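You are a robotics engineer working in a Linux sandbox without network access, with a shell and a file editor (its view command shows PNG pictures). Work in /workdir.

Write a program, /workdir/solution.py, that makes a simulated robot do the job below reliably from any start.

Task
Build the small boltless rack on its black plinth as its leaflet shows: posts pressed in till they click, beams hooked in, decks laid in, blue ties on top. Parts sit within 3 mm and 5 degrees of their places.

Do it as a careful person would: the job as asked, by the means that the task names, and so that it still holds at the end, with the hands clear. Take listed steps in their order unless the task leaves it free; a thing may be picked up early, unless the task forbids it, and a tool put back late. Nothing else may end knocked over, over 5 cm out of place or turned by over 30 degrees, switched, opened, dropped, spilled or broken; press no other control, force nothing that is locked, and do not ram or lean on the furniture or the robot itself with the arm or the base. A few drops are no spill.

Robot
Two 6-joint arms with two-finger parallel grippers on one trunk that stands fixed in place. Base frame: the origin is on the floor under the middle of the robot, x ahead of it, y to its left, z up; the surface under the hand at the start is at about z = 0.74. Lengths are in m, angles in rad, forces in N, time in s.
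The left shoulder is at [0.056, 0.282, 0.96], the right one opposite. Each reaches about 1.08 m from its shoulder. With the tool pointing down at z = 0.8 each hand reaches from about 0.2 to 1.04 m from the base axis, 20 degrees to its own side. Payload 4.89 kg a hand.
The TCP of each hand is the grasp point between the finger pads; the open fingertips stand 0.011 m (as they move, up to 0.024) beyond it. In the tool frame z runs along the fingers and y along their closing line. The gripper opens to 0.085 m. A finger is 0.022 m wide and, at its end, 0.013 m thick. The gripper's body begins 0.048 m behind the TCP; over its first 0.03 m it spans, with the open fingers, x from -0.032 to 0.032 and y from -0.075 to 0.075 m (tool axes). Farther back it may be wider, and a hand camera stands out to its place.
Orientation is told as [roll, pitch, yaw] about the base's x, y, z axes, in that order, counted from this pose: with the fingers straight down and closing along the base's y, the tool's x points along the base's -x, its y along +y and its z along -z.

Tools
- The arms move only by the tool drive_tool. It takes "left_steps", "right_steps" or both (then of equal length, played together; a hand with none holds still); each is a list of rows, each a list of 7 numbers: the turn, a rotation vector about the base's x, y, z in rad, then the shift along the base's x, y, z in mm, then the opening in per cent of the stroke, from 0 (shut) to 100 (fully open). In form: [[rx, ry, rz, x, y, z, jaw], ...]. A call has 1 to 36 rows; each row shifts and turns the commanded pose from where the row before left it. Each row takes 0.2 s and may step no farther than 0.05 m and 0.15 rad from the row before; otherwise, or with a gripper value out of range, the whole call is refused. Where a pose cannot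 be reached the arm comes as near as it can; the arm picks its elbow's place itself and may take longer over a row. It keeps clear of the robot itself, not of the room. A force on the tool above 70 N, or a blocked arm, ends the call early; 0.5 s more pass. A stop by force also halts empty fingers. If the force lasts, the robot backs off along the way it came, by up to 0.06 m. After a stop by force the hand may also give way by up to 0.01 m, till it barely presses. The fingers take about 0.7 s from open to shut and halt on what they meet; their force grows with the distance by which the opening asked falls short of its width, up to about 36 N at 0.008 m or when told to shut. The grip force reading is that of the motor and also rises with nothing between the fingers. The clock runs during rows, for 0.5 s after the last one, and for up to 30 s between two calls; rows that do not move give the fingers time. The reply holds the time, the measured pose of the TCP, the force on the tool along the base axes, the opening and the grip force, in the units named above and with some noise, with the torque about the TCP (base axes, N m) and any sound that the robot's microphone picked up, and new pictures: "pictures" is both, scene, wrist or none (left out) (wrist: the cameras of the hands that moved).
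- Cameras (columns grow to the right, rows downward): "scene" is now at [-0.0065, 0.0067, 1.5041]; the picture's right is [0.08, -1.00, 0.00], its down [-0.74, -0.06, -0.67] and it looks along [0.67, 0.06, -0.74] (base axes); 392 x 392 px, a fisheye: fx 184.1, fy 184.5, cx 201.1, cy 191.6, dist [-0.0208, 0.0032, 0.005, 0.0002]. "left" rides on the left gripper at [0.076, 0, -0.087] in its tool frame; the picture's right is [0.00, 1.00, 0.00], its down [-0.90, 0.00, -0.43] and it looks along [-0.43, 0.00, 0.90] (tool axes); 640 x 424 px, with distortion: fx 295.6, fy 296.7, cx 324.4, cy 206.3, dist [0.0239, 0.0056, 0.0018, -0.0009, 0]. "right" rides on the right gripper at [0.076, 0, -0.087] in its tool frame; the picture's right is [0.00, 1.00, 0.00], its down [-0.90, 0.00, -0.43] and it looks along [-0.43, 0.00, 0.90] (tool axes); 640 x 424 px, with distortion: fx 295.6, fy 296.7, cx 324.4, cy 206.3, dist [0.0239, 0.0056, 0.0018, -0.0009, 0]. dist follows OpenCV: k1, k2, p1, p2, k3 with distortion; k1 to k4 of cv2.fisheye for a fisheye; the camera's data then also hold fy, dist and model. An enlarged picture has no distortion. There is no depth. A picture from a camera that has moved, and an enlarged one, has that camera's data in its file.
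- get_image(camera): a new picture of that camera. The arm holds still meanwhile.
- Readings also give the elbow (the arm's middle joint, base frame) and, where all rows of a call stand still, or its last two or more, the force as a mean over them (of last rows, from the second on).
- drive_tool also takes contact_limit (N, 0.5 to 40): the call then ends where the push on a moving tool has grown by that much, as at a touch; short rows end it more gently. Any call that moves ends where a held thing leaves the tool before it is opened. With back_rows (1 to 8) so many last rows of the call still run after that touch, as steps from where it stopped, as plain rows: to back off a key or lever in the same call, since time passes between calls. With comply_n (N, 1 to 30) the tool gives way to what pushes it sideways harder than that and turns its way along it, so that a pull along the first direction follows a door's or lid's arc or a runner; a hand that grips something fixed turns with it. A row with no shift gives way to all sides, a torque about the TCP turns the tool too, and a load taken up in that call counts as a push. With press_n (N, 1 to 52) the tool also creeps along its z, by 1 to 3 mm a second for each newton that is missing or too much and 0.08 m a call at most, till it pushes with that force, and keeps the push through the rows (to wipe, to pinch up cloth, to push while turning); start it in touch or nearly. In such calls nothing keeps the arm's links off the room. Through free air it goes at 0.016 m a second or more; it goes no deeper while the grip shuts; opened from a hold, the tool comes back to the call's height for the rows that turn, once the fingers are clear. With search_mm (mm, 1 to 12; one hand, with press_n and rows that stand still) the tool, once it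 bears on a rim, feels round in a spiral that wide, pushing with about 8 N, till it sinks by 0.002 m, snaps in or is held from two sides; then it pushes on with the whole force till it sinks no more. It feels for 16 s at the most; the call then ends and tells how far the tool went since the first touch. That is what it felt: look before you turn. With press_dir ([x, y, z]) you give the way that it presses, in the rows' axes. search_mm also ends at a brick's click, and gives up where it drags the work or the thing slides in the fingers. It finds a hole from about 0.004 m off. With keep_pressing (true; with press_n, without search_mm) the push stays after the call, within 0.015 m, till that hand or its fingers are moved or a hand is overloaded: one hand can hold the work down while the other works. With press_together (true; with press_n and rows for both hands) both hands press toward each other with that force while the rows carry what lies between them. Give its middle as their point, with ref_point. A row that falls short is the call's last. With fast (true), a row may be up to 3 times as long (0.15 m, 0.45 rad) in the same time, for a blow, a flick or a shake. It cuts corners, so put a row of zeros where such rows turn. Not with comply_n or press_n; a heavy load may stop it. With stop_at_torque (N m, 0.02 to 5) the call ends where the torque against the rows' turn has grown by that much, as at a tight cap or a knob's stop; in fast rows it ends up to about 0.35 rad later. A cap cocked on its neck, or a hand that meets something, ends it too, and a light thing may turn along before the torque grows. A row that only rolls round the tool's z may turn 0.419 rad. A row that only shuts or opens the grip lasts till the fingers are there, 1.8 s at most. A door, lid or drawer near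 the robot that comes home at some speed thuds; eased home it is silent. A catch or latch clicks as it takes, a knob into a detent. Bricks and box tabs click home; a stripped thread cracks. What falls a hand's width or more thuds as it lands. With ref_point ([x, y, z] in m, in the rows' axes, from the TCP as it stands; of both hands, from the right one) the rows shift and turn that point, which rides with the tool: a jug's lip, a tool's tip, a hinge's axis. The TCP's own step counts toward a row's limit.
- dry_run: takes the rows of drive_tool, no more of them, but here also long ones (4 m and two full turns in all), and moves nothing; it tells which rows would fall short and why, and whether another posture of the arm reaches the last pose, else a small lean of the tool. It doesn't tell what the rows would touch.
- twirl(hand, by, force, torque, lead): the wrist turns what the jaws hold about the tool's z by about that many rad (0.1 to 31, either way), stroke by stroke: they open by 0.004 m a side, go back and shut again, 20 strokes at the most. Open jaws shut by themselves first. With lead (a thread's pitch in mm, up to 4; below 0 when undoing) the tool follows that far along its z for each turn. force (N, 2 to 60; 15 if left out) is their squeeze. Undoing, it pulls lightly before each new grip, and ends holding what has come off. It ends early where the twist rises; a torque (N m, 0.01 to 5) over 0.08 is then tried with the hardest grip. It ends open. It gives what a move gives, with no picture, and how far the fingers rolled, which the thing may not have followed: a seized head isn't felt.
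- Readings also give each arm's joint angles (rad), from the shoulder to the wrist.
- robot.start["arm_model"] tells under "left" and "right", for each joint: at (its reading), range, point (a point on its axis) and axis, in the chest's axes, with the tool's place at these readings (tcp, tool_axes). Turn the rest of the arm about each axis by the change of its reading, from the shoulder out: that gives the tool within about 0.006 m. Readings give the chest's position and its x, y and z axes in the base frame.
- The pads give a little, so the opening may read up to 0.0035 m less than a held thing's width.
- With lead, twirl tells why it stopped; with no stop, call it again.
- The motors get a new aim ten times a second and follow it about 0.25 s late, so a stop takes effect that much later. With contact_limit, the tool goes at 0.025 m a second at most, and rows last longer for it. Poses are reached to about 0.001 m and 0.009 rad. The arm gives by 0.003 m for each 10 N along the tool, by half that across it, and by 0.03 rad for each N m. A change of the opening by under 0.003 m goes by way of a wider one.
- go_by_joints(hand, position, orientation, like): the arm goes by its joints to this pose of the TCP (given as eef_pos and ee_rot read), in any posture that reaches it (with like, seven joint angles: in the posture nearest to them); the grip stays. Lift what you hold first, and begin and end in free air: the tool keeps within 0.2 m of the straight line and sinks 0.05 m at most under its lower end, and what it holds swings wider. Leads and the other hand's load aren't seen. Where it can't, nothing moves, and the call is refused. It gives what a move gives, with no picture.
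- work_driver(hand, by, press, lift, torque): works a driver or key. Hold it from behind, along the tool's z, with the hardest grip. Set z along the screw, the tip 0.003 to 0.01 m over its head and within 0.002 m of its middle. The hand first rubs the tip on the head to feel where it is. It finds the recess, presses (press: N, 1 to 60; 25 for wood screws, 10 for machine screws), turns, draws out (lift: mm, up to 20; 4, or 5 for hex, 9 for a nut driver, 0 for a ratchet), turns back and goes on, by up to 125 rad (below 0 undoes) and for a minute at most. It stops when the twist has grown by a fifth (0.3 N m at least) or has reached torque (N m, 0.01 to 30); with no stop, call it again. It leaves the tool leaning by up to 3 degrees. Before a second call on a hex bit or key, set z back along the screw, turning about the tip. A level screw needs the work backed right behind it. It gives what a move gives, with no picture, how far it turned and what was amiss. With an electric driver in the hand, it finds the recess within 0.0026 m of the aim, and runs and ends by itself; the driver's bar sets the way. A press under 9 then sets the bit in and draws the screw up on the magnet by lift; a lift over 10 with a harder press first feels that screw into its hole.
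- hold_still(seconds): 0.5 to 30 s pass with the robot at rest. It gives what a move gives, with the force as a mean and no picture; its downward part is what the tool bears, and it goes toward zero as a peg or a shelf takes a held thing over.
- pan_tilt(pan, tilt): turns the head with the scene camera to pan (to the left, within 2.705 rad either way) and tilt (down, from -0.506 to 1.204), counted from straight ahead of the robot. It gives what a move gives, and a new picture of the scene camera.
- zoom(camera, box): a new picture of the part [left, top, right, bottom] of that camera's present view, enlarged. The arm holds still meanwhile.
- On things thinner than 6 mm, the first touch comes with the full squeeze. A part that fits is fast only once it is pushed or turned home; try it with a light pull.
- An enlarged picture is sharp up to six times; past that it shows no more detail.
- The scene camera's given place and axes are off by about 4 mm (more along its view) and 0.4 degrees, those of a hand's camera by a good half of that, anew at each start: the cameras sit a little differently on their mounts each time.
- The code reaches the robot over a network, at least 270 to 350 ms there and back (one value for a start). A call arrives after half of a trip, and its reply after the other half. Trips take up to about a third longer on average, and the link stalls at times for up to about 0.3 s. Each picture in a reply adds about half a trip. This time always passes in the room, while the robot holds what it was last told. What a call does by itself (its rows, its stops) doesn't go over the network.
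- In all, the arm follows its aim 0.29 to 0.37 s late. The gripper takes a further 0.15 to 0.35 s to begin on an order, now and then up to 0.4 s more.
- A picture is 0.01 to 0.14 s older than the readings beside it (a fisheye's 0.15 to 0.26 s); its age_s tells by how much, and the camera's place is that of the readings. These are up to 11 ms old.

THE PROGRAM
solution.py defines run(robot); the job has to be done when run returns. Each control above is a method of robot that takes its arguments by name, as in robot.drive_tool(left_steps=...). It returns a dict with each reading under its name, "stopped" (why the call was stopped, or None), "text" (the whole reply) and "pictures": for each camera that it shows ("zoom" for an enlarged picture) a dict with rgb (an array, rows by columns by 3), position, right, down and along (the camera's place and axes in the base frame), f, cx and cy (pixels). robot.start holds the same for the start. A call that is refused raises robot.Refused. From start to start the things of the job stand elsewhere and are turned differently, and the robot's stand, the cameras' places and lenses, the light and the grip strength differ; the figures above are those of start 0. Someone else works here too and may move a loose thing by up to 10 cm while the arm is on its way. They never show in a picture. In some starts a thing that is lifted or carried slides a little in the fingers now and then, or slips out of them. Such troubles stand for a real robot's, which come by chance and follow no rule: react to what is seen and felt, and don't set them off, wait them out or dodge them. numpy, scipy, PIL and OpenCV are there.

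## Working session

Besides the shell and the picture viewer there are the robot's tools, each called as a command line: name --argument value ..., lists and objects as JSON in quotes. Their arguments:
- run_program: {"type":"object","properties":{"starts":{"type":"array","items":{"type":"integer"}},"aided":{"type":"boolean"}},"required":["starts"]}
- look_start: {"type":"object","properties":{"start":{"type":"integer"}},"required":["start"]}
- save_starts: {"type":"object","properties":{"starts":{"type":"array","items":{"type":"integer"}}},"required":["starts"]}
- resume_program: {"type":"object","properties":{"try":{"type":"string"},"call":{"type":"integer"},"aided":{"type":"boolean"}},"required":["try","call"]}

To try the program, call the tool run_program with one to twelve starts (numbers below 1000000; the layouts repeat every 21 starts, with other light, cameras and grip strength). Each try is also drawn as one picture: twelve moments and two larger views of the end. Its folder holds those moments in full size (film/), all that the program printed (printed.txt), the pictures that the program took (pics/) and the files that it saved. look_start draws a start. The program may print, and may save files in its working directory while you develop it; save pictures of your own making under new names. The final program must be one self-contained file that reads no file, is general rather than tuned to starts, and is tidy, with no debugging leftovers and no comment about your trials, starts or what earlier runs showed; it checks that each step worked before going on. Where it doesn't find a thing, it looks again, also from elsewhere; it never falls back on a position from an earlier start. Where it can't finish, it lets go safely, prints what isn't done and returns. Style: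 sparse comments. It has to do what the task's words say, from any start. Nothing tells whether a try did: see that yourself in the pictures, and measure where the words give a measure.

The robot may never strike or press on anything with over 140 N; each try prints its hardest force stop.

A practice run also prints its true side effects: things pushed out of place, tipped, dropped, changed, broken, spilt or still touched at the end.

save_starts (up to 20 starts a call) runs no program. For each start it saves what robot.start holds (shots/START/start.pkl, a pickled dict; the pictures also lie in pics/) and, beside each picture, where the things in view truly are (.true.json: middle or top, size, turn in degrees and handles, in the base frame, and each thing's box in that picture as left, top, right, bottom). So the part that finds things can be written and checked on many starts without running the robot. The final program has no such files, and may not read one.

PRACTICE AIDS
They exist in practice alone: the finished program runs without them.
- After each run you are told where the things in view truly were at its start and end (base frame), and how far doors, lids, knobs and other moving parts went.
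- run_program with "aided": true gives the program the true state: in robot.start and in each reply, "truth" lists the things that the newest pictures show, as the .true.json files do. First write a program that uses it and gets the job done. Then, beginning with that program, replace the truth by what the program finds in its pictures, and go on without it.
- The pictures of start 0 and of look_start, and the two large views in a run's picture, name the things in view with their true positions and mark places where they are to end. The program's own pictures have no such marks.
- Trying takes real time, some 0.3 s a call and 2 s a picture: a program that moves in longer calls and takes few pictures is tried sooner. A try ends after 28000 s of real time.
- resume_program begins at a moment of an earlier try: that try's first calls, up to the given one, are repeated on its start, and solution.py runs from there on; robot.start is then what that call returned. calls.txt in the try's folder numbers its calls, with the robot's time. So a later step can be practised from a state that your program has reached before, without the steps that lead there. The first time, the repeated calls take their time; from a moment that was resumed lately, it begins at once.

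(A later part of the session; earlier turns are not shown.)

```bash
cd /workdir && cat src/40_body.py src/50_grasps.py
```

```text
# ---------------------------------------------------------------- reach, clearance and paths

TOOL_DOWN = np.diag([-1.0, 1.0, -1.0])
UPPER_ARM, FOREARM, WRIST_ASIDE, WRIST_LINK, TOOL_LENGTH = 0.425, 0.392, 0.134, 0.1, 0.242
LINK_RADII = np.array([0.06] * 4 + [0.065] + [0.047] * 6 + [0.058] * 2 + [0.056] * 3 + [0.05] * 2)
CLUTTER_Z = TABLE_Z + 0.045
FAR = 0.06


def linkage(side, T):
    """For tool poses: the reach to spare (below zero: not reached), the last joint's heading, the links' balls."""
    base = np.array([0.06, 0.42 * side, 0.96])
    x, z = T[:, :3, 0], T[:, :3, 2]
    wrist = T[:, :3, 3] - TOOL_LENGTH * z
    out = np.hypot(*(wrist - base).T[:2])
    swing = heading((wrist - base).T) + side * np.arcsin(np.minimum(WRIST_ASIDE / out, 1))
    ahead = np.stack([np.cos(swing), np.sin(swing), 0 * swing], 1)
    inward = -side * np.cross(Z, ahead)
    link = unit(np.cross(z, -side * inward))
    knee = wrist - WRIST_LINK * link
    joint = knee - WRIST_ASIDE * inward
    span = np.linalg.norm(joint - base, axis=1)
    rise = np.arcsin((joint - base)[:, 2] / span) + np.arccos(
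        np.clip((UPPER_ARM ** 2 + span ** 2 - FOREARM ** 2) / (2 * UPPER_ARM * span), -1, 1))
    elbow = base + UPPER_ARM * (np.cos(rise)[:, None] * ahead + np.sin(rise)[:, None] * Z)
    roll = np.arctan2(dot(np.cross(link, x), z), -dot(link, x))
    spare = np.min([UPPER_ARM + FOREARM - span, 0.3 * (2.98 - np.abs(roll)), out - 0.24, dot(joint - base, ahead) - 0.15,
                    0.3 * (0.92 - np.abs(dot(z, inward))), 0.3 * (0.75 + dot(z, ahead)), 0.3 * (0.4 - z[:, 2])], 0)
    balls = [base + t * (elbow - base) + 0.138 * inward for t in (0.4, 0.6, 0.8, 1)] + [elbow]
    balls += [elbow + t * (joint - elbow) for t in np.arange(1, 7) / 7] + [joint - 0.015 * inward, joint + 0.06 * inward]
    balls += [knee - 0.022 * link, knee + 0.04 * link, wrist - 0.022 * z, wrist + 0.03 * z, wrist + 0.07 * z]
    return spare, swing + roll, np.stack(balls, 1)


def hand_balls(width):
    """Balls (x, y, z, radius) in the tool frame that fill the hand."""
    w, tip = width / MM / 2, fingertip(width) / MM
    knuckle = np.array([w + 25.5, tip - 51])
    crank = np.array([55.2, -63.5]) + np.array([6.9, -23.8]) * width / 0.085
    balls = [(0, 0, -80, 32), (0, 0, -92, 40), (0, 0, -120, 41), (0, 0, -145, 41),
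             (84, 0, -96, 25), (55, 0, -122, 20), (-40, 0, -98, 25)]
    for sx, sy in itertools.product(SIGNS, SIGNS):
        balls += [(4.5 * sx, sy * (w + 6.5), tip - back, 6.5) for back in (6.5, 16, 26, 36)]
        balls += [(8 * sx, sy * (w + out), tip - 3, 3) for out in (3, 8)]
        balls += [(4 * sx, sy * y, z, 11) for y, z in ((w + 15, tip - 40), knuckle, (knuckle + crank) / 2, crank)]
        balls += [(9 * sx, sy * (w / 2 + 10), tip / 2 - 61, 12)]
    return np.array(balls) * MM


def distance_to(things, points, radii):
    """The least gap between each row of balls and the things, given as (shape, pose) or as balls."""
    least = np.full(points.shape[:-1], FAR)
    radii = np.broadcast_to(radii, least.shape)
    for thing in things:
        if isinstance(thing, tuple):
            shape, T = thing
            local = apply(inverse(T), points.reshape(-1, 3)).reshape(points.shape)
            near = (np.abs(local - shape.middle) - shape.half).max(-1) < radii + FAR
            gaps = shape.distance(local[near])
        else:
            low, high = (thing[:, :3] - thing[:, 3:]).min(0), (thing[:, :3] + thing[:, 3:]).max(0)
            near = np.maximum(low - points, points - high).max(-1) < radii + FAR
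            gaps = (cdist(points[near], thing[:, :3]) - thing[:, 3]).min(1)
        least[near] = np.minimum(least[near], gaps - radii[near])
    return least.min(-1)


class Body:
    """An arm with its fingers at some opening, perhaps with a load given as (shape, pose in the tool)."""

    def __init__(self, side, width, load=None):
        self.side, self.hand = side, hand_balls(width)
        if load:
            points = apply(load[1], load[0].points[::3])
            self.hand = np.r_[self.hand, np.c_[points, 0 * points[:, 0]]]
        self.radii = np.r_[self.hand[:, 3], LINK_RADII]

    def balls(self, T):
        return np.c_[np.r_[apply(T, self.hand[:, :3]), linkage(self.side, T[None])[2][0]], self.radii]

    def room(self, T, solids, zones=()):
        """For each tool pose: the gap to the solids and table, the gap to the zones of clutter, the spare reach."""
        spare, _, links = linkage(self.side, T)
        hand = apply(T, self.hand[:, :3])
        points = np.concatenate([hand, links], 1)
        lowest = (points[..., 2] - self.radii).min(1)
        own = np.linalg.norm(hand[:, 4:5] - links[:, 7:13], axis=2).min(1) - 0.085
        return np.c_[np.min([distance_to(solids, points, self.radii), lowest - TABLE_Z, own], 0),
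                     np.minimum(distance_to(zones, points, self.radii), lowest - CLUTTER_Z), spare]


def coordinates(side, T):
    """Place, tilt and unwound spin of a tool pose; straight lines in these suit the wrist."""
    axis = np.cross(-Z, T[:3, 2])
    tilt = unit(axis) * np.arctan2(np.linalg.norm(axis), -T[2, 2])
    spin = heading((turn(-tilt) @ T[:3, :3] @ TOOL_DOWN)[:, 0])
    spin += 2 * np.pi * np.round((linkage(side, T[None])[1][0] - spin) / (2 * np.pi))
    return np.r_[T[:3, 3], tilt[:2], spin]


def poses_at(c):
    return pose(c[:, :3], turn(c[:, 3:] * [1, 1, 0]) @ turn(c[:, 3:] * Z) @ TOOL_DOWN)


class PathFinder:
    """Grows trees of straight moves from both ends till they meet; the margin wanted tapers off near the ends."""

    SCALE = np.array([1, 1, 1, 0.2, 0.2, 0.12])

    def __init__(self, body, start, goal, solids, zones):
        self.room = lambda c: body.room(poses_at(c), solids, zones)
        self.ends = np.array([coordinates(body.side, T) for T in (start, goal)])
        self.end_room, self.wanted = self.room(self.ends), 0.0

    def length(self, move):
        return np.linalg.norm(move * self.SCALE, axis=-1)

    def line(self, a, b):
        return np.linspace(a, b, 2 + int(self.length(b - a) / 0.007))

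    def advance(self, a, b):
        """The last free point on the line from a to b."""
        c = self.line(a, b)
        for stride in (6, 1):
            away = self.length(c[::stride, None] - self.ends)[..., None]
            need = (self.end_room - 1.5 * MM + away * [4 * self.wanted, 0.2, 0.05]).min(1)
            tight = (self.room(c[::stride]) < np.minimum(need, [self.wanted, 0.015, 0.008])).any(1)
            if tight.any():
                c = c[:max(1, (tight.argmax() - 1) * stride + 1)]
        return c[-1]

    def joined(self, a, b):
        return self.length(self.advance(a, b) - b) < 1e-9

    def grow(self, tree, rng):
        """Adds a branch: one that backs out of a tight place, or one toward a random pose."""
        if rng.random() < 0.6:
            route = tree[int(len(tree) * rng.random() ** 2)]
            ways = np.array([Z, -poses_at(route[-1][None])[0, :3, 2], -X, rng.normal(size=3)])
            shift = rng.uniform(0, 0.2, 4) * (rng.random(4) < [0.6, 0.3, 0.3, 0.2]) @ ways
            target = route[-1] + np.r_[shift, rng.normal(size=3) * 0.3 * (rng.random(3) < 0.25)]
        else:
            target = self.ends[0] + rng.random(6) * (self.ends[1] - self.ends[0])
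            target += (rng.normal(size=6) + [-0.5, 0, 1.2, 0, 0, 0]) * [0.08, 0.08, 0.08, 0.2, 0.2, 0.25]
            route = min(tree, key=lambda r: self.length(r[-1] - target))
        point = self.advance(route[-1], target)
        return route + [point] if self.length(point - route[-1]) > 0.01 else None

    def route(self, tries, rng):
        trees = [[[end]] for end in self.ends]
        if self.joined(*self.ends):
            return self.ends
        for i in range(tries):
            own, other = trees[i % 2], trees[1 - i % 2]
            branch = self.grow(own, rng)
            if branch:
                own.append(branch)
                nearest = min(other, key=lambda r: self.length(r[-1] - branch[-1]))
                if self.joined(nearest[-1], branch[-1]):
                    return (branch + nearest[::-1])[::1 - 2 * (i % 2)]
        return None

    def straighten(self, route):
        points = np.concatenate([self.line(a, b)[:-1:5] for a, b in zip(route, route[1:])] + [route[-1:]])
        kept, i = [points[0]], 0
        while i < len(points) - 1:
            i = next(j for j in range(len(points) - 1, i, -1) if j == i + 1 or self.joined(points[i], points[j]))
            kept.append(points[i])
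        return kept

    def paced(self, a, b):
        c = self.line(a, b)
        pace = np.clip(0.7 * ndimage.minimum_filter1d(self.room(c)[:, 0], 5), 0.006, 0.03)
        time = np.r_[0, np.cumsum(self.length((c[1] - c[0]) * [1, 1, 1, 1.3, 1.3, 2]) / pace[1:])]
        ticks = np.r_[np.linspace(0, time[-1], 2 + int(time[-1]))[1:], time[-1]]
        return a + np.outer(np.interp(ticks, time, np.linspace(0, 1, len(c))), b - a)

    def path(self, rng):
        """Tool poses from start to goal, spaced closer where there is less room; None if there is no way."""
        for self.wanted, tries in ((0.03, 100), (0.016, 400), (0.008, 1200)):
            route = self.route(tries, rng)
            if route is not None:
                route = self.straighten(self.straighten(route)[::-1])[::-1]
                return poses_at(np.concatenate([self.paced(a, b) for a, b in zip(route, route[1:])]))
        return None


# ---------------------------------------------------------------- grasps and places

JAW_ROOM = 13 * MM
BACK_OFF = 40 * MM
LIFT = 28 * MM
HALF_TURN = pose(rotation=turn(np.pi * Z))

Way = namedtuple('Way', 'poses cost jaw_room', defaults=(0, JAW_ROOM))


class Grasps:
    """All the ways to hold one kind of part: tool poses in its frame, widths, costs."""

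    def __init__(self, kind, families):
        found = []
        for closing, width, straight, points, angles, family_cost in families:
            shut = hand_balls((width + 1) * MM)
            for (point, point_cost), angle, spin in itertools.product(points, angles, SIGNS):
                z = turn(closing * angle * DEG) @ straight
                R = np.c_[np.cross(spin * closing, z), spin * closing, z]
                for depth, depth_cost in ((11, 0), (7, 0.25), (3.5, 0.7), (0, 2)):
                    G = pose(np.array(point) * MM + z * (depth * MM - fingertip(width * MM)), R)
                    shaken = shifted(G, 2.5 * MM * np.array([0 * z, z, R[:, 0], -R[:, 0]]))
                    if distance_to([(SHAPES[kind], np.eye(4))], apply(shaken, shut[:, :3]), shut[:, 3]).min() > 0:
                        found.append((G, width * MM, family_cost + point_cost + depth_cost))
        self.poses, self.widths, self.costs = (np.array(v) for v in zip(*found))


def one_grasp(G, width):
    return SimpleNamespace(poses=G[None], widths=np.array([width]))


def spots(axis, base, offsets, scale):
    return [(np.array(base) + axis * s, (s / scale) ** 2) for s in offsets]


AROUND = range(-180, 180, 15)
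UPRIGHT = (-55, -45, -36, -28, -20, -10, 0, 10, 20, 28, 36, 45, 55)
POST_SPOTS = [((0, 0, 188), 0), ((0, 0, 120), 0.3), ((0, 0, 50), 1.0), ((0, 0, 17), 1.2)]
GRASPS = {
    'post': Grasps('post', [(X, 16, -Z, POST_SPOTS, AROUND, 0), (Y, 20, -Z, POST_SPOTS, AROUND, 0.1)]),
    'beam': Grasps('beam', [(Y, 10, -Z, spots(X, (0, 0, 20), range(-66, 67, 22), 50), UPRIGHT, 0),
                            (Y, 10, Z, spots(X, (0, 0, 20), (-45, 0, 45), 90), (-30, 0, 30), 1),
                            *[(Z, 14, s * Y, spots(X, (0, 0, 20), (-50, -25, 0, 25, 50), 90), (-40, -20, 0, 20, 40), 1)
                              for s in SIGNS]]),
    'deck': Grasps('deck', [(X, 4, -Z, spots(Y, (0, 0, 26), (-32, -16, 0, 16, 32), 30), UPRIGHT, 0)]),
    'tie': Grasps('tie', [(X, 22, -Z, spots(Y, (0, 0, 16), (-44, -22, 0, 22, 44), 35), UPRIGHT, 0),
                          (X, 22, Z, spots(Y, (0, 0, 9), (-48, -24, 0, 24, 48), 60), (-45, -30, -15, 0, 15, 30, 45), 1),
                          *[(Z, 9, s * X, spots(Y, (0, 0, 16.5), (-20, 0, 20), 60), (-30, 0, 30), 1) for s in SIGNS]]),
}


def pushers(point):
    """Tool poses in which the lowest edge of the shut fingers lies on the point."""
    R = np.array([turn(tilt * DEG * axis) @ turn(spin * DEG * Z) @ TOOL_DOWN
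                  for spin in range(0, 360, 90) for axis in (X, Y) for tilt in range(-45, 46, 15)])
    balls = hand_balls(0)
    bottoms = apply(pose(rotation=R), balls[:, :3]) - balls[:, 3:] * Z
    lowest = bottoms[..., 2:] < bottoms[..., 2:].min(1, keepdims=True) + 0.3 * MM
    return SimpleNamespace(poses=pose(point - (bottoms * lowest).sum(1) / lowest.sum(1), R), widths=np.zeros(len(R)))


class Slot:
    """A part's place in the plinth's frame (y away from the robot) and its way in, as offsets in mm."""

    def __init__(self, name, kind, place, way):
        self.name, self.kind = f'{name} {kind}', kind
        self.pose, self.way = pose(np.array(place) * MM), np.array(way) * MM

    def behind(self, other):
        return self.pose[0, 3] == other.pose[0, 3] and self.pose[1, 3] > other.pose[1, 3]


def rack_steps():
    """The leaflet's steps in order."""
    ends, rows = (('left', -SOCKET_X), ('right', SOCKET_X)), (('far', SOCKET_Y), ('near', -SOCKET_Y))
    steps = [[Slot(f'{row} {end}', 'post', (x, y, PLINTH_TOP), [(0, -8, 44), (0, 0, 28)]) for row, y in rows for end, x in ends]]
    for tier, top, heights in zip(('lower', 'upper'), POCKET_TOPS, ((112, 70, 14), (44, 14))):
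        steps.append([Slot(f'{tier} {row}', 'beam', (0, y, PLINTH_TOP + top - 13), [(0, -40, 24), (0, -20, 20), (0, 0, 18)])
                      for row, y in rows])
        steps.append([Slot(tier, 'deck', (0, 0, PLINTH_TOP + top + 6), np.outer(heights, Z))])
    return steps + [[Slot(end, 'tie', (x, 0, PLINTH_TOP + 193), [(0, 0, 32), (0, 0, 17)]) for end, x in ends]]


def rate(side, grasps, way, solids, zones):
    """The cost of each grasp for letting go or taking hold at the way's first pose and carrying along the rest."""
    at = way.poses[0] @ grasps.poses
    poses = np.array([at, shifted(at, -BACK_OFF / 2 * at[:, :3, 2]), shifted(at, -BACK_OFF * at[:, :3, 2])] +
                     [T @ grasps.poses for T in way.poses[1:]])
    spare, _, links = linkage(side, poses.reshape(-1, 4, 4))
    spare, bulk = spare.reshape(len(poses), -1).min(0), hand_balls(0)[:7]
    above = np.c_[apply(at, bulk[:, :3])[..., 2] - bulk[:, 3], links[:len(at), :, 2] - LINK_RADII].min(1) - CLUTTER_Z
    gaps = np.where((spare > 3 * MM) & (above > -0.02), FAR, -1)
    for width, (i, T) in itertools.product(np.unique(grasps.widths), enumerate(poses)):
        left = np.flatnonzero((gaps > MM) & (grasps.widths == width))
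        if len(left):
            body = Body(side, width + way.jaw_room * (i < 3))
            gaps[left] = np.minimum(gaps[left], body.room(T[left], solids)[:, 0])
            above[left] = np.minimum(above[left], distance_to(zones, apply(T[left], bulk[:, :3]), bulk[:, 3]))
    cost = (2 * np.clip(1 - spare / 0.025, 0, 1) ** 2 + 3 * np.clip(1 - gaps / 0.011, 0, 1) ** 2 +
            np.clip(1 - above / 0.01, 0, 6) + 1 + at[:, 2, 2] + 0.15 * (1 + at[:, 0, 0]))
    return np.where(gaps > MM, cost, np.inf)


def best_rates(side, grasps, ways, solids, zones):
    """For each grasp the least cost over the ways, and the way that has it."""
    costs = np.full((len(ways), len(grasps.costs)), np.inf)
    for i, way in enumerate(ways):
        if np.min(costs + grasps.costs) + 2.5 > way.cost:
            costs[i] = rate(side, grasps, way, solids, zones) + way.cost
    return costs.min(0), [ways[i] for i in costs.argmin(0)]


def ways_out(part):
    """Ways to lift a part; one that is not in a holder may also turn or roll a little as the fingers shut."""
    upright, along = part.pose[2, 2] > 0.99, part.pose[:3, :3] @ LONG_AXES[part.kind]
    if upright:
        axes = [along if part.kind == 'beam' else Z] * int(part.pose[2, 3] < TABLE_Z + 4 * MM)
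    else:
        axes = [along, Z]
    twists = [(Z, 0)] + [(axis, s * a) for a in (8, 16, 26) for axis in axes for s in SIGNS if part.kind != 'deck']
    about = apply(part.pose, CORES[part.kind][0].mean(0))
    poses = [turned(part.pose, axis * a * DEG, about) for axis, a in twists]
    return [Way([T, shifted(T, LIFT * Z)], abs(a) * 0.3, JAW_ROOM + abs(a) * 0.4 * MM) for T, (_, a) in zip(poses, twists)]


def ways_in(slot, plinth):
    """Ways into a slot, from the seat backwards; a beam at the end of the reach may go in leaning."""
    ways = []
    for lean, flip in itertools.product((0, 4, 8, 12) if slot.kind == 'beam' else (0,), (np.eye(4), HALF_TURN)):
        seat = slot.pose @ turned(np.eye(4), X * lean * DEG, 8 * MM * Z) @ flip
        ways.append(Way([plinth @ shifted(seat, by) for by in (0 * Z, *slot.way[::-1])], lean * 0.3))
    return ways


BACKDROP = Shape([box((-110, 380), (150, 400), (0, 110)), box((-110, 380), (185, 400), (0, 280)),
                  box(2400, (340, 500), (0, 1200))], 1e3)
```

```bash
cd /workdir && cat src/60_robot.py src/75_moves.py dev/log.py dev/mk.sh dev/q5.py dev/q6.py dev/tools.py
```

```text
# ---------------------------------------------------------------- the robot

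STROKE = 0.085


class Trouble(Exception):
    """A step did not go as planned."""


class Arm:
    def __init__(self, rig, name):
        self.rig, self.name, self.side = rig, name, 1 if name == 'left' else -1
        self.camera = Camera(0.0025, 0.004)
        self.wide = View(rig.reply['pictures'][name], self.camera)
        self.bias = np.zeros((2, 3))
        self.learn_bias(rig.reply['pictures'][name], 1)
        self.aim, self.opening = self.tool, STROKE
        self.load = self.held = None
        self.trail = []

    def reading(self, what):
        return np.array(self.rig.reply[f'{self.name}_{what}'])

    @property
    def tool(self):
        R = Rotation.from_euler('xyz', self.reading('ee_rot')).as_matrix() @ TOOL_DOWN
        return pose(self.reading('eef_pos') + self.bias[0], turn(self.bias[1]) @ R)

    @property
    def width(self):
        return float(np.clip(self.reading('grip_width'), 0, STROKE))

    @property
    def force(self):
        known = f'{self.name}_mean force' in self.rig.reply
        return self.reading('mean force' if known else 'contact_force')

    @property
    def body(self):
        return Body(self.side, self.width, self.load and (self.load.shape, self.held))

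    def learn_bias(self, picture, share):
        """Ties the readings to the frame in which the pictures are given."""
        seen, read = given_pose(picture) @ inverse(CAMERA_IN_TOOL), self.tool
        self.bias += share * np.array([seen[:3, 3] - read[:3, 3], turn_of(seen[:3, :3] @ read[:3, :3].T)])

    def send(self, steps, still=0, **options):
        """Plays rows of (turn, shift); gives the reason if they were cut short."""
        rows = [[*map(float, s[:3]), *map(float, s[3:] / MM), 100 * self.opening / STROKE]
                for s in [*steps, *np.zeros((still, 6))]]
        stop = short = None
        for i in range(0, len(rows), 36):
            self.rig.call('drive_tool', **{f'{self.name}_steps': rows[i:i + 36]}, **options)
            if self.load:
                self.load.pose = self.tool @ self.held
            stop, short = self.rig.reply['stopped'], short or 'out of reach' in self.rig.reply['text']
            if stop:
                break
        if stop or short:
            self.aim = self.tool
        return stop

    def follow(self, poses, **options):
        steps = [np.r_[turn_of(B[:3, :3] @ A[:3, :3].T), B[:3, 3] - A[:3, 3]] for A, B in zip([self.aim, *poses], poses)]
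        self.aim = poses[-1]
        return self.send(steps, **options)

    def slide(self, goal, step=8 * MM, **options):
        return self.follow(between(self.aim, goal, step), **options)

    def trim(self, point, tolerance=0.9 * MM):
        """Takes out what the arm is off its aim, judged at a point given in the tool frame."""
        for _ in range(3):
            tool = self.tool
            spin = turn_of(self.aim[:3, :3] @ tool[:3, :3].T)
            shift = apply(self.aim, point) - apply(tool, point)
            if np.linalg.norm(shift) > 0.012 or np.linalg.norm(spin) > 0.06:
                self.aim = tool
                raise Trouble(f'the {self.name} arm fell short of its aim')
            if np.linalg.norm(shift) < tolerance and np.linalg.norm(spin) < 6 * tolerance:
                return
            self.send([0.7 * np.r_[spin, self.aim[:3, 3] - tool[:3, 3]]], still=1)

    def set_jaws(self, opening):
        self.opening = float(np.clip(opening, 0, STROKE))
        self.send([], still=2)

    def look(self):
        self.send([], still=1, pictures='wrist')
        picture = self.rig.reply['pictures'][self.name]
        self.learn_bias(picture, 0.6)
        return self.rig.view(picture, self)


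class Rig:
    """The robot with its newest readings."""

    def __init__(self, robot):
        self.robot, self.reply, self.heard = robot, robot.start, ''
        self.arms = [Arm(self, name) for name in HANDS]
        self.head = Camera(0.005, 0.007)
        self.cameras = [self.head] + [arm.camera for arm in self.arms]
        self.scene = self.view(robot.start['pictures']['scene'])

    def call(self, tool, **arguments):
        try:
            reply = getattr(self.robot, tool)(**arguments)
        except self.robot.Refused as refusal:
            raise Trouble(f'{tool} was refused: {refusal}') from None
        if 'left_eef_pos' in reply:
            self.reply = reply
        self.heard += ''.join(line for line in reply['text'].split('\n') if 'heard' in line or 'leant on' in line)
        return reply

    @property
    def clicks(self):
        """How many posts have clicked in and not popped out again."""
        return self.heard.count('snap') - self.heard.count('pop')

    def other(self, arm):
        return self.arms[arm is self.arms[0]]

    def view(self, picture, owner=None):
        """Wraps a picture together with the parts of the robot that may block it."""
        screens = [(hand_outline(arm.width), arm.tool) for arm in self.arms]
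        balls = [Body(arm.side, arm.width).balls(arm.tool) for arm in self.arms if arm is not owner]
        balls = np.concatenate([b[b[:, 3] > 0.015] for b in balls])
        return View(picture, owner.camera if owner else self.head, screens, balls)

    def turn_head(self, target):
        sight = target - self.scene.pose[:3, 3]
        reply = self.call('pan_tilt', pan=float(heading(sight)), tilt=float(np.arccos(np.hypot(*unit(sight)[:2]))))
        self.scene = self.view(reply['pictures']['scene'])
        return self.scene

    def zoom(self, points, owner=None):
        """An enlarged picture round the points, from the head or from a hand; None if they are out of its sight."""
        wide = copy.copy(self.scene if owner is None else owner.wide)
        if owner:
            wide.given = owner.tool @ CAMERA_IN_TOOL
        uv, inside = wide.project(points)
        if inside.mean() < 0.5:
            return None
        low, high = uv[inside].min(0), uv[inside].max(0)
        half = wide.size / 2 * np.clip(np.max((high - low) / wide.size), 1 / 6, 0.8)
        centre = np.clip((low + high) / 2, half, wide.size - half)
        frame = [int(v) for v in np.r_[centre - half, centre + half]]
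        return self.view(self.call('zoom', camera=owner.name if owner else 'scene', box=frame)['pictures']['zoom'], owner)


# ---------------------------------------------------------------- moving about and looking

PARKED_EYE = np.array([0.50, 0.46, 1.17])
UNSEEN = Shape([box(1600, (-450, 400), (0, 235))], 1e3)


def corners(low, high):
    return np.array(list(itertools.product(*zip(low, high))))


def backed_off(tool, share=1.0):
    return shifted(tool, -share * BACK_OFF * tool[:3, 2])


def camera_poses(eye, target, rolls):
    """Tool poses that put the camera at the eye, with the target well clear of the fingers in the picture."""
    along = unit(target - eye)
    right = unit(np.cross(Z, along * [1, 1, 0] + 1e-4 * X))
    C = pose(eye, np.c_[right, np.cross(along, right), along])
    return C @ pose(rotation=turn(np.outer(rolls, Z)) @ turn(-9 * DEG * X)) @ inverse(CAMERA_IN_TOOL)


class Worker:
    """Moves the arms among the things that are known."""

    def __init__(self, robot):
        self.rig = Rig(robot)
        self.rng = np.random.default_rng(0)
        self.rack, self.built, self.loose, self.unseen = None, [], [], True

    def rack_solids(self, slots):
        return [(SHAPES['plinth'], self.rack.pose)] + [(SHAPES[s.kind], self.rack.pose @ s.pose) for s in slots]

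    def solids(self, arm):
        other = self.rig.other(arm)
        return ([p.solid for p in self.loose if p is not arm.load] + (self.rack_solids(self.built) if self.rack else []) +
                [other.body.balls(other.tool) + [0, 0, 0, 0.004]])

    @property
    def zones(self):
        if self.rack is None:
            return [(UNSEEN, flat_pose(0.9, 0, TABLE_Z, -90 * DEG))]
        return [(BACKDROP, self.rack.pose)] + [(UNSEEN, self.rack.pose)] * self.unseen

    def travel(self, arm, goal):
        path = PathFinder(arm.body, arm.aim, goal, self.solids(arm), self.zones).path(self.rng)
        if path is None:
            raise Trouble(f'no free way for the {arm.name} arm')
        arm.trail = []
        stop = arm.follow(path, still=1)
        self.check_load(arm)
        if stop:
            raise Trouble(f'the {arm.name} arm was stopped: {stop}')
        arm.trail = [goal]

    def glide(self, arm, goal):
        """A straight, careful move that is noted, so that the hand can go back the same way."""
        stop = arm.slide(goal, 6 * MM, contact_limit=5, still=1)
        self.check_load(arm)
        if stop:
            raise Trouble(f'the {arm.name} hand was stopped: {stop}')
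        arm.trail.append(goal)

    def withdraw(self, arm):
        while arm.trail:
            arm.slide(arm.trail.pop(), 4 * MM, contact_limit=12, still=1)

    def check_load(self, arm):
        if arm.load and arm.width < 1.5 * MM:
            part, arm.load = arm.load, None
            self.loose.remove(part)
            arm.trail = [backed_off(arm.aim)]
            raise Trouble(f'the {part.kind} slipped out of the fingers')

    def park(self, arm):
        """Draws the arm back to where it is out of the way and its camera watches the rack."""
        target = (self.rack.pose[:3, 3] if self.rack else np.array([0.85, 0, TABLE_Z])) + 0.1 * Z
        goal = camera_poses(PARKED_EYE * [1, arm.side, 1], target, [0])[0]
        if gap(arm.aim, goal)[0] > 0.02 or gap(arm.aim, goal)[1] > 0.1:
            self.travel(arm, goal)
        if arm.opening < STROKE and not arm.load:
            arm.set_jaws(STROKE)

    def look_from(self, arm, eye, target):
        """A picture of the target from the eye, or from as near to it as the arm gets."""
        home = PARKED_EYE * [1, arm.side, 1] + 0.05 * Z
        for share in np.arange(0, 1, 0.1):
            poses = camera_poses(eye + share * (home - eye), target, np.arange(-180, 180, 15) * DEG)
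            room = arm.body.room(poses, self.solids(arm), self.zones)
            poses = poses[(room > [0.04, 0.02, 0.015]).all(1)]
            if len(poses):
                self.travel(arm, poses[np.argmin(poses[:, 2, 2] + 0.12 * poses[:, 0, 0])])
                return arm.look()
        return arm.look()


import pickle, time, sys, traceback
np.set_printoptions(precision=2, suppress=True, linewidth=200)
def pp(T): return '[%s|%s]' % (' '.join('%.1f' % v for v in T[:3, 3] * 1000), ' '.join('%.1f' % v for v in np.degrees(turn_of(T[:3, :3]))))
LOG = []; TEXT = open('log.txt', 'w')
def say(*a):
    print(*a, file=TEXT, flush=True)
def pack(v, rig):
    who = 'scene' if v.camera is rig.head else [a.name for a in rig.arms if a.camera is v.camera][0]
    return dict(who=who, rgb=v.rgb.astype(np.uint8), given=v.given, focal=v.focal, centre=v.centre, lens=v.lens, fisheye=v.fisheye, balls=v.balls,
                screens=[(s.boxes, T) for s, T in v.screens], err=v.camera.error.copy(), expected=v.camera.expected.copy(), tone=v.camera.table_tone)
def note(self, tag, *args, views=None, arm=None, transfer=None):
    rig = self.rig
    out = [pp(a) if np.shape(a) == (4, 4) else '%.2f' % a if isinstance(a, float) else str(a) for a in args]
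    if transfer:
        t = transfer; G = t.grasp
        out += [t.slot.name if t.slot else ('HANDOVER ' if t.taker else 'DETOUR ' if t.width else 'DRAG ') + t.part.kind, t.arm.name, 'cost %.1f' % t.cost, 'from', pp(t.part.pose), 'grasp', pp(G), 'twist %.0f' % (np.degrees(gap(t.way_out.poses[0], t.part.pose)[1]) if t.way_out else 0),
                'lean %.0f' % np.degrees(np.arccos(min(1, t.way_in.poses[0][2, 2]))), 'tool', pp(t.way_in.poses[0] @ G @ pose(rotation=TOOL_DOWN))]
        if t.taker: out += ['taker', pp(t.taker.grasp), pp(t.way_in.poses[0] @ t.taker.grasp @ pose(rotation=TOOL_DOWN))]
    if arm:
        out += ['F', arm.force, 'T', arm.reading('torque'), 'w %.1f' % (arm.width * 1000), 'load', pp(inverse(self.rack.pose) @ arm.load.pose) if arm.load else '', (rig.reply["stopped"] or "")[:17]]
    if views:
        LOG.append(dict(tag=tag, n=len(LOG), views=[pack(v, rig) for v in views], rack=(self.rack.pose, [s.name for s in self.built]), loose=[(p.kind, p.pose) for p in self.loose],
                        arms=[(a.tool, a.width, a.load and self.loose.index(a.load)) for a in rig.arms]))
        pickle.dump(LOG[-1], open('v%03d.pkl' % (len(LOG) - 1), 'wb')); LOG[-1] = None
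        out.append('v%d' % (len(LOG) - 1))
    say('%s%d %.0f' % ('' if transfer else '  ', CALLS[0], rig.reply['time_s']), tag, *out)
Builder.note = note
CALLS = [0]
_call = Rig.call
def call(self, tool, **a):
    CALLS[0] += 1
    r = _call(self, tool, **a)
    heard = [l for l in r['text'].split('\n') if l and not l.startswith(('time_s', 'left_', 'right_', 'chest', 'head pan', 'left joints', 'right joints', 'stopped in', 'hardest', 'stops so')) and tool == 'drive_tool']
    if r.get('time_s', 0) > 2200: raise SystemExit('too long')
    st = r.get("stopped") or ""
    if heard or st and "as much as was asked" not in st: say("    call", CALLS[0], tool, st, *[h[:150] for h in heard])
    return r
Rig.call = call
_init = Trouble.__init__
def tinit(self, *a):
    _init(self, *a); say('TROUBLE', CALLS[0], *a)
Trouble.__init__ = tinit
#!/bin/bash
# usage: mk.sh [dev files]  -> solution.py
cd /workdir; cat src/*.py "$@" > solution.py; python3 -m pyflakes solution.py 2>/dev/null; python3 -c "compile(open('solution.py').read(),'s','exec')"; wc -l solution.py
from tools import *
g=load(); globals().update(g)
def pp(T): return '[%s|%s]' % (' '.join('%.0f' % v for v in T[:3, 3] * 1000), ' '.join('%.0f' % v for v in np.degrees(turn_of(T[:3, :3]))))
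for a in sys.argv[1:]:
    run,n=a.split(':'); b,V=state(g,run,int(n)); t0=time.time()
    b.votes=Votes(V,b.rack.pose@pose((-0.54,-0.42,2*MM)),(1.06,0.78,0.24),[(BACKDROP,b.rack.pose)])
    wanted=Counter(s.kind for s in SLOTS if s not in b.built)
    b.loose=find_parts(V,b.votes,[b.rack],[],wanted,b.rng)
    print(a,'%.0fs'%(time.time()-t0),*['%s %.2f'%(p.kind[0],merit(p,V,[b.rack,*b.loose])) for p in b.loose],[pp(p.pose) for p in b.loose if p.pose[2,2]<0.99]); t0=time.time()
    try:
        t=b.next_transfer([s for s in b.step if s not in b.built])
        print('  %.0fs'%(time.time()-t0),t.slot.name if t.slot else 'HANDOVER' if t.taker else 'DETOUR' if t.width else 'DRAG',t.arm.name,'%.1f'%t.cost,pp(t.part.pose),'grasp',pp(t.grasp),'twist',t.way_out and t.way_out.cost/0.3,'to',pp(t.way_in.poses[0]),'tool',pp(t.part.pose@t.grasp@pose(rotation=TOOL_DOWN)))
    except Trouble as e: print('  ',e)
from tools import *
g=load(); globals().update(g)
ims=[]
for a in sys.argv[1:]:
    run,n=a.split(':'); b,V=state(g,run,int(n))
    v=Votes(V,b.rack.pose@pose((-0.54,-0.42,2*MM)),(1.06,0.78,0.02),[(BACKDROP,b.rack.pose)])
    t=v.table.T[::-1]; im=cv2.applyColorMap((t*255).astype(np.uint8),cv2.COLORMAP_VIRIDIS); im[t<0.15]=(0,0,160)
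    ims.append(cv2.resize(im,None,fx=3,fy=3,interpolation=cv2.INTER_NEAREST))
mont(ims,3,'m.png')
import os; os.environ['OMP_NUM_THREADS']=os.environ['OPENBLAS_NUM_THREADS']='1'
import sys,pickle,glob,time
sys.path.insert(0,'/workdir/dev')
from mont import mont
from lay import layout
def load(*nums):
    g={}
    for f in sorted(glob.glob('/workdir/src/*.py')):
        if not nums or int(f.split('/')[-1][:2])<=nums[0]: exec(compile(open(f).read(),f,'exec'),g)
    return g
import numpy as np,cv2
np.set_printoptions(precision=3,suppress=True,linewidth=180)
def overlay(g,view,parts,k=2,crop=None,gam=0.7):
    im=(255*(view.rgb[:,:,::-1]/255.)**gam).astype(np.uint8)
    im=cv2.resize(im,None,fx=k,fy=k,interpolation=cv2.INTER_CUBIC)
    for p in parts:
        e=g['Edges'](view,p,parts); uv,o=e.uv,e.outline
        for (u,v),oo in zip((uv+0.5)*k-0.5,o): cv2.circle(im,(int(u*16),int(v*16)),12,(0,255,0) if oo else (255,0,255),-1,cv2.LINE_AA,4)
    if crop: im=im[crop[1]*k:crop[3]*k,crop[0]*k:crop[2]*k]
    return im
def true_parts(g,things):
    out=[]
    for t in things:
        k=t['name'].split()[-1]
        if k in g['SHAPES']:
            T=g['flat_pose'](*t['centre'][:2],t['foot_top_z'][0],np.radians(t['yaw']))
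            p=g['Part'](k,T); p.truth=t; out.append(p)
    return out
def ppose(T):
    from scipy.spatial.transform import Rotation
    return '%s %s'%(np.round(T[:3,3]*1000,2),np.round(Rotation.from_matrix(T[:3,:3]).as_euler('xyz',degrees=True),2))
def unpack(g,items):
    cams={'scene':g['Camera'](0.005,0.007),'left':g['Camera'](0.0025,0.004),'right':g['Camera'](0.0025,0.004)}; out=[]
    for d in items:
        v=object.__new__(g['View']); v.camera=cams[d['who']]; v.who=d['who']
        v.screens=[(g['hand_outline'](w),T) for w,T in d['hands']]; v.balls=d['balls']
        v.given,v.focal,v.centre,v.lens,v.fisheye=d['given'],d['focal'],d['centre'],d['lens'],d['fisheye']
        v.rgb=d['rgb'].astype(np.float32); v.size=np.array(v.rgb.shape[1::-1]); v.slopes={}; v.colours=None
        v.camera.saved=d['err']; out.append(v)
    return out,cams
def survey_data(g,s):
    S,tr=pickle.load(open(glob.glob(f'/workdir/runs/01[134]_start{s}/survey.pkl')[0],'rb'))
    V,cams=unpack(g,S); parts=[]
    for t in tr:
        k=t['name'].split()[-1]
        if k in g['SHAPES']:
            R=g['turn'](g['Z']*np.radians(t['yaw']))@g['turn'](g['X']*np.radians(t['tilt'])*(t['tilt']>20))
            p=g['Part'](k,g['pose'](np.array(t['centre'])-R@g['SHAPES'][k].middle,R)); p.truth=t
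            if k=='plinth' and p.pose[0,1]<0: p.pose=p.pose@g['HALF_TURN']
            parts.append(p)
    return V,cams,parts,tr
def unpack2(g,items):
    cams={}; out=[]
    for d in items:
        if d['who'] not in cams:
            c=g['Camera'](0.005,0.007) if d['who']=='scene' else g['Camera'](0.0025,0.004)
            c.error=d['expected'].copy(); c.settle(); c.error=d['err'].copy(); c.table_tone=d['tone']; cams[d['who']]=c
        v=object.__new__(g['View']); v.camera=cams[d['who']]; v.who=d['who']
        v.screens=[(g['Shape'](b,1e3),T) for b,T in d['screens']]; v.balls=d['balls']
        v.given,v.focal,v.centre,v.lens,v.fisheye=d['given'],d['focal'],d['centre'],d['lens'],d['fisheye']
        v.rgb=d['rgb'].astype(np.float32); v.size=np.array(v.rgb.shape[1::-1]); v.slopes={}; v.colours=None
        out.append(v)
    return out,cams
class FakeArm:
    def __init__(s,g,side,tool,width,load):
        s.g,s.side,s.tool,s.width,s.load=g,side,tool,width,load; s.aim=tool; s.name='left' if side>0 else 'right'
        s.held=g['inverse'](tool)@load.pose if load else None
    @property
    def body(s): return s.g['Body'](s.side,s.width,s.load and (s.load.shape,s.held))
class FakeRig:
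    def other(s,arm): return s.arms[arm is s.arms[0]]
def state(g,run,n):
    f=glob.glob(f'/workdir/runs/{run}/v{n:03d}.pkl')[0]; d=pickle.load(open(f,'rb'))
    b=object.__new__(g['Builder']); b.rng=np.random.default_rng(0); b.unseen=False
    b.rack=g['Part']('plinth',d['rack'][0]); b.set_built([s for s in g['SLOTS'] if s.name in d['rack'][1]])
    b.loose=[g['Part'](k,T) for k,T in d['loose']]
    b.rig=FakeRig(); b.rig.arms=[FakeArm(g,s,T,w,None if l is None else b.loose[l]) for s,(T,w,l) in zip((1,-1),d['arms'])]
    V,cams=unpack2(g,d['views']); b.extra=d.get('extra')
    return b,V
```

```bash
cd /workdir && ls runs | tail -15 && cat dev/ed.py dev/sv.py dev/ov.py && tail -40 runs/023_start30/log.txt | cut -c1-260
```

```text
020_start24
020_start29
021_start23
021_start25
021_start26
021_start27
021_start28
021_start29
022_start23
023_start25
023_start30
023_start31
023_start32
023_start33
023_start34
def edit(p,*pairs):
    s=open(p).read()
    for a,b in pairs:
        assert s.count(a)==1,(s.count(a),a)
        s=s.replace(a,b)
    open(p,'w').write(s)
def swap(p,start,end,new):
    s=open(p).read(); a=s.index(start); b=s.index(end,a) if end else len(s)
    open(p,'w').write(s[:a]+new+s[b:])
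from tools import *
g=load(); globals().update(g)
ims=[]
for a in sys.argv[1:]:
    run,n,ks=a.split(':'); b,V=state(g,run,int(n))
    print(run,n,len(V),[(p.kind,ppose(p.pose)) for p in b.loose if p.pose[2,2]<0.99])
    for k in ks.split(','):
        v=V[int(k)]; ims.append(cv2.resize(overlay(g,v,[b.rack,*b.loose],2),(640,int(640*v.size[1]/v.size[0])),interpolation=cv2.INTER_AREA)[-520:])
mont(ims,3,'m.png')
from tools import *
g=load(); globals().update(g)
run=sys.argv[1]; ims=[]
for n in map(int,sys.argv[2:]):
    b,V=state(g,run,n)
    for v in V: ims.append(cv2.resize(overlay(g,v,[b.rack,*b.loose],2),None,fx=0.5*640/v.size[0]*1.0,fy=0.5*640/v.size[0]*1.0,interpolation=cv2.INTER_AREA)[:520])
mont(ims,3,'dev/m.png')
TROUBLE 345 no way to bring a beam to its place
  364 822 survey {} {'deck': 1, 'tie': 2, 'beam': 1} 8 v43
  364 822 misfit upper far beam [-0.0 -0.0 -0.4|0.0 -0.1 0.0] 0.64 749.80
TROUBLE 364 no way to bring a beam to its place
  383 892 survey {} {'deck': 1, 'tie': 2, 'beam': 1} 8 v44
  383 892 misfit upper far beam [-0.0 -0.0 -0.4|0.0 0.0 -0.0] 0.62 789.00
TROUBLE 383 no way to bring a beam to its place
  403 966 survey {} {'deck': 1, 'tie': 2, 'beam': 1} 8 v45
  403 966 misfit upper far beam [-0.0 0.0 -0.3|0.0 -0.1 0.0] 0.66 717.20
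TROUBLE 403 no way to bring a beam to its place
  422 1034 survey {} {'deck': 1, 'tie': 2, 'beam': 1} 8 v46
  422 1034 misfit upper far beam [-0.0 -0.0 -0.4|0.0 -0.0 -0.0] 0.66 872.40
TROUBLE 422 no way to bring a beam to its place
  441 1106 survey {} {'deck': 1, 'tie': 2, 'beam': 1} 8 v47
  441 1106 misfit upper far beam [0.0 -0.0 -0.4|0.0 0.0 -0.0] 0.60 821.40
TROUBLE 441 no way to bring a beam to its place
  460 1177 survey {} {'deck': 1, 'tie': 2, 'beam': 1} 8 v48
  460 1177 misfit upper far beam [-0.0 -0.0 -0.4|0.0 0.0 -0.0] 0.64 760.20
TROUBLE 460 no way to bring a beam to its place
  479 1252 survey {} {'deck': 1, 'tie': 2, 'beam': 1} 8 v49
  479 1252 misfit upper far beam [0.0 -0.0 -0.4|0.0 -0.0 0.0] 0.65 646.20
TROUBLE 479 no way to bring a beam to its place
  498 1320 survey {} {'deck': 1, 'tie': 2, 'beam': 1} 8 v50
  498 1320 misfit upper far beam [0.0 0.0 -0.3|0.0 -0.1 0.0] 0.65 751.00
TROUBLE 498 no way to bring a beam to its place
  517 1389 survey {} {'deck': 1, 'tie': 2, 'beam': 1} 8 v51
  517 1389 misfit upper far beam [-0.0 -0.0 -0.4|0.0 0.0 -0.0] 0.64 816.20
TROUBLE 517 no way to bring a beam to its place
  536 1462 survey {} {'deck': 1, 'tie': 2, 'beam': 1} 8 v52
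  536 1462 misfit upper far beam [-0.0 -0.0 -0.3|0.0 -0.1 -0.0] 0.67 896.20
TROUBLE 536 no way to bring a beam to its place
  555 1538 survey {} {'deck': 1, 'tie': 2, 'beam': 1} 8 v53
  555 1538 misfit upper far beam [-0.0 -0.0 -0.4|0.0 -0.0 -0.0] 0.62 708.00
TROUBLE 555 no way to bring a beam to its place
  574 1610 survey {} {'deck': 1, 'tie': 2, 'beam': 1} 8 v54
  574 1610 misfit upper far beam [0.0 -0.0 -0.4|0.0 -0.0 0.0] 0.65 764.20
TROUBLE 574 no way to bring a beam to its place
  593 1678 survey {} {'deck': 1, 'tie': 2, 'beam': 1} 8 v55
  593 1678 misfit upper far beam [0.0 0.0 -0.2|-0.0 0.0 -0.0] 0.65 721.80
TROUBLE 593 no way to bring a beam to its place
```

```bash
cd /workdir/dev && python3 sv.py 023_start30:42:0,1,3,4 && python3 -c "
import cv2;print(cv2.imread('m.png').shape)"
```

```text
023_start30 42 10 [('beam', '[839.05 -85.62 747.45] [-94.94   0.02  88.99]')]
(1040, 1920, 3)
```

View /workdir/dev/m.png

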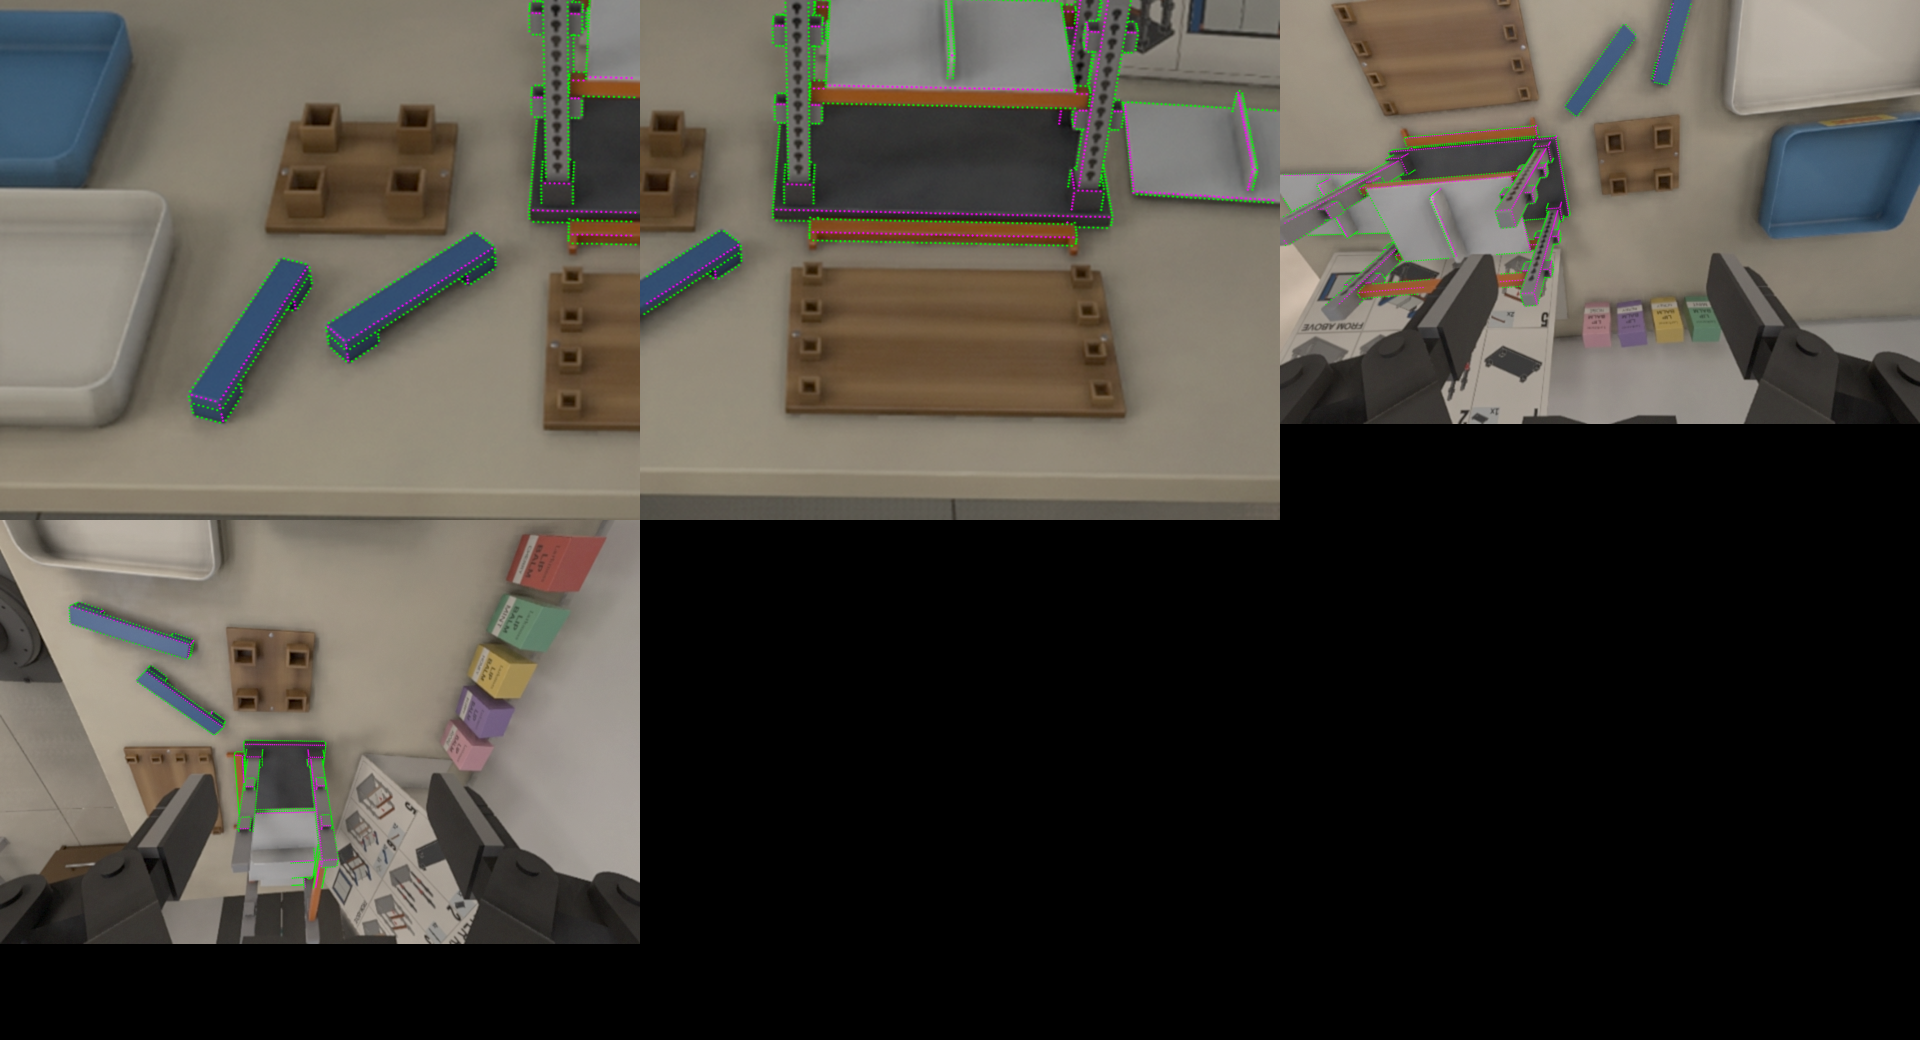

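```bash
cd /workdir && ls dev && grep -l "resume\|RESUME" dev/*.py; sed -n 1,60p dev/res.py 2>/dev/null; grep -n "TROUBLE" runs/023_start30/log.txt | head -3; sed -n 300,312p runs/023_start30/calls.txt | cut -c1-200
```

```text
aid.py
arm0.py
ba.py
ba2.py
base.py
c1.py
d1.py
d2.py
d3.py
e1.py
e2.py
e3.py
ed.py
f1.py
f2.py
f3.py
f4.py
lay.py
log.py
m.png
m2.png
meas.py
mk.sh
mont.py
ov.py
p1.py
p2.py
p3.py
q1.py
q2.py
q3.py
q4.py
q5.py
q6.py
showlog.py
sv.py
t1.py
t2.py
t3.py
t4.py
t5.py
t6.py
t7.py
tools.py
109:TROUBLE 324 the beam slipped out of the fingers
113:TROUBLE 345 no way to bring a beam to its place
116:TROUBLE 364 no way to bring a beam to its place
300 640.6 s drive_tool
301 642.0 s drive_tool
302 643.4 s drive_tool
303 646.7 s drive_tool
304 648.4 s drive_tool
305 649.6 s drive_tool
306 650.1 s zoom
307 650.5 s zoom
308 653.9 s drive_tool
309 657.3 s drive_tool
310 658.7 s drive_tool
311 659.1 s zoom
312 659.7 s zoom
```

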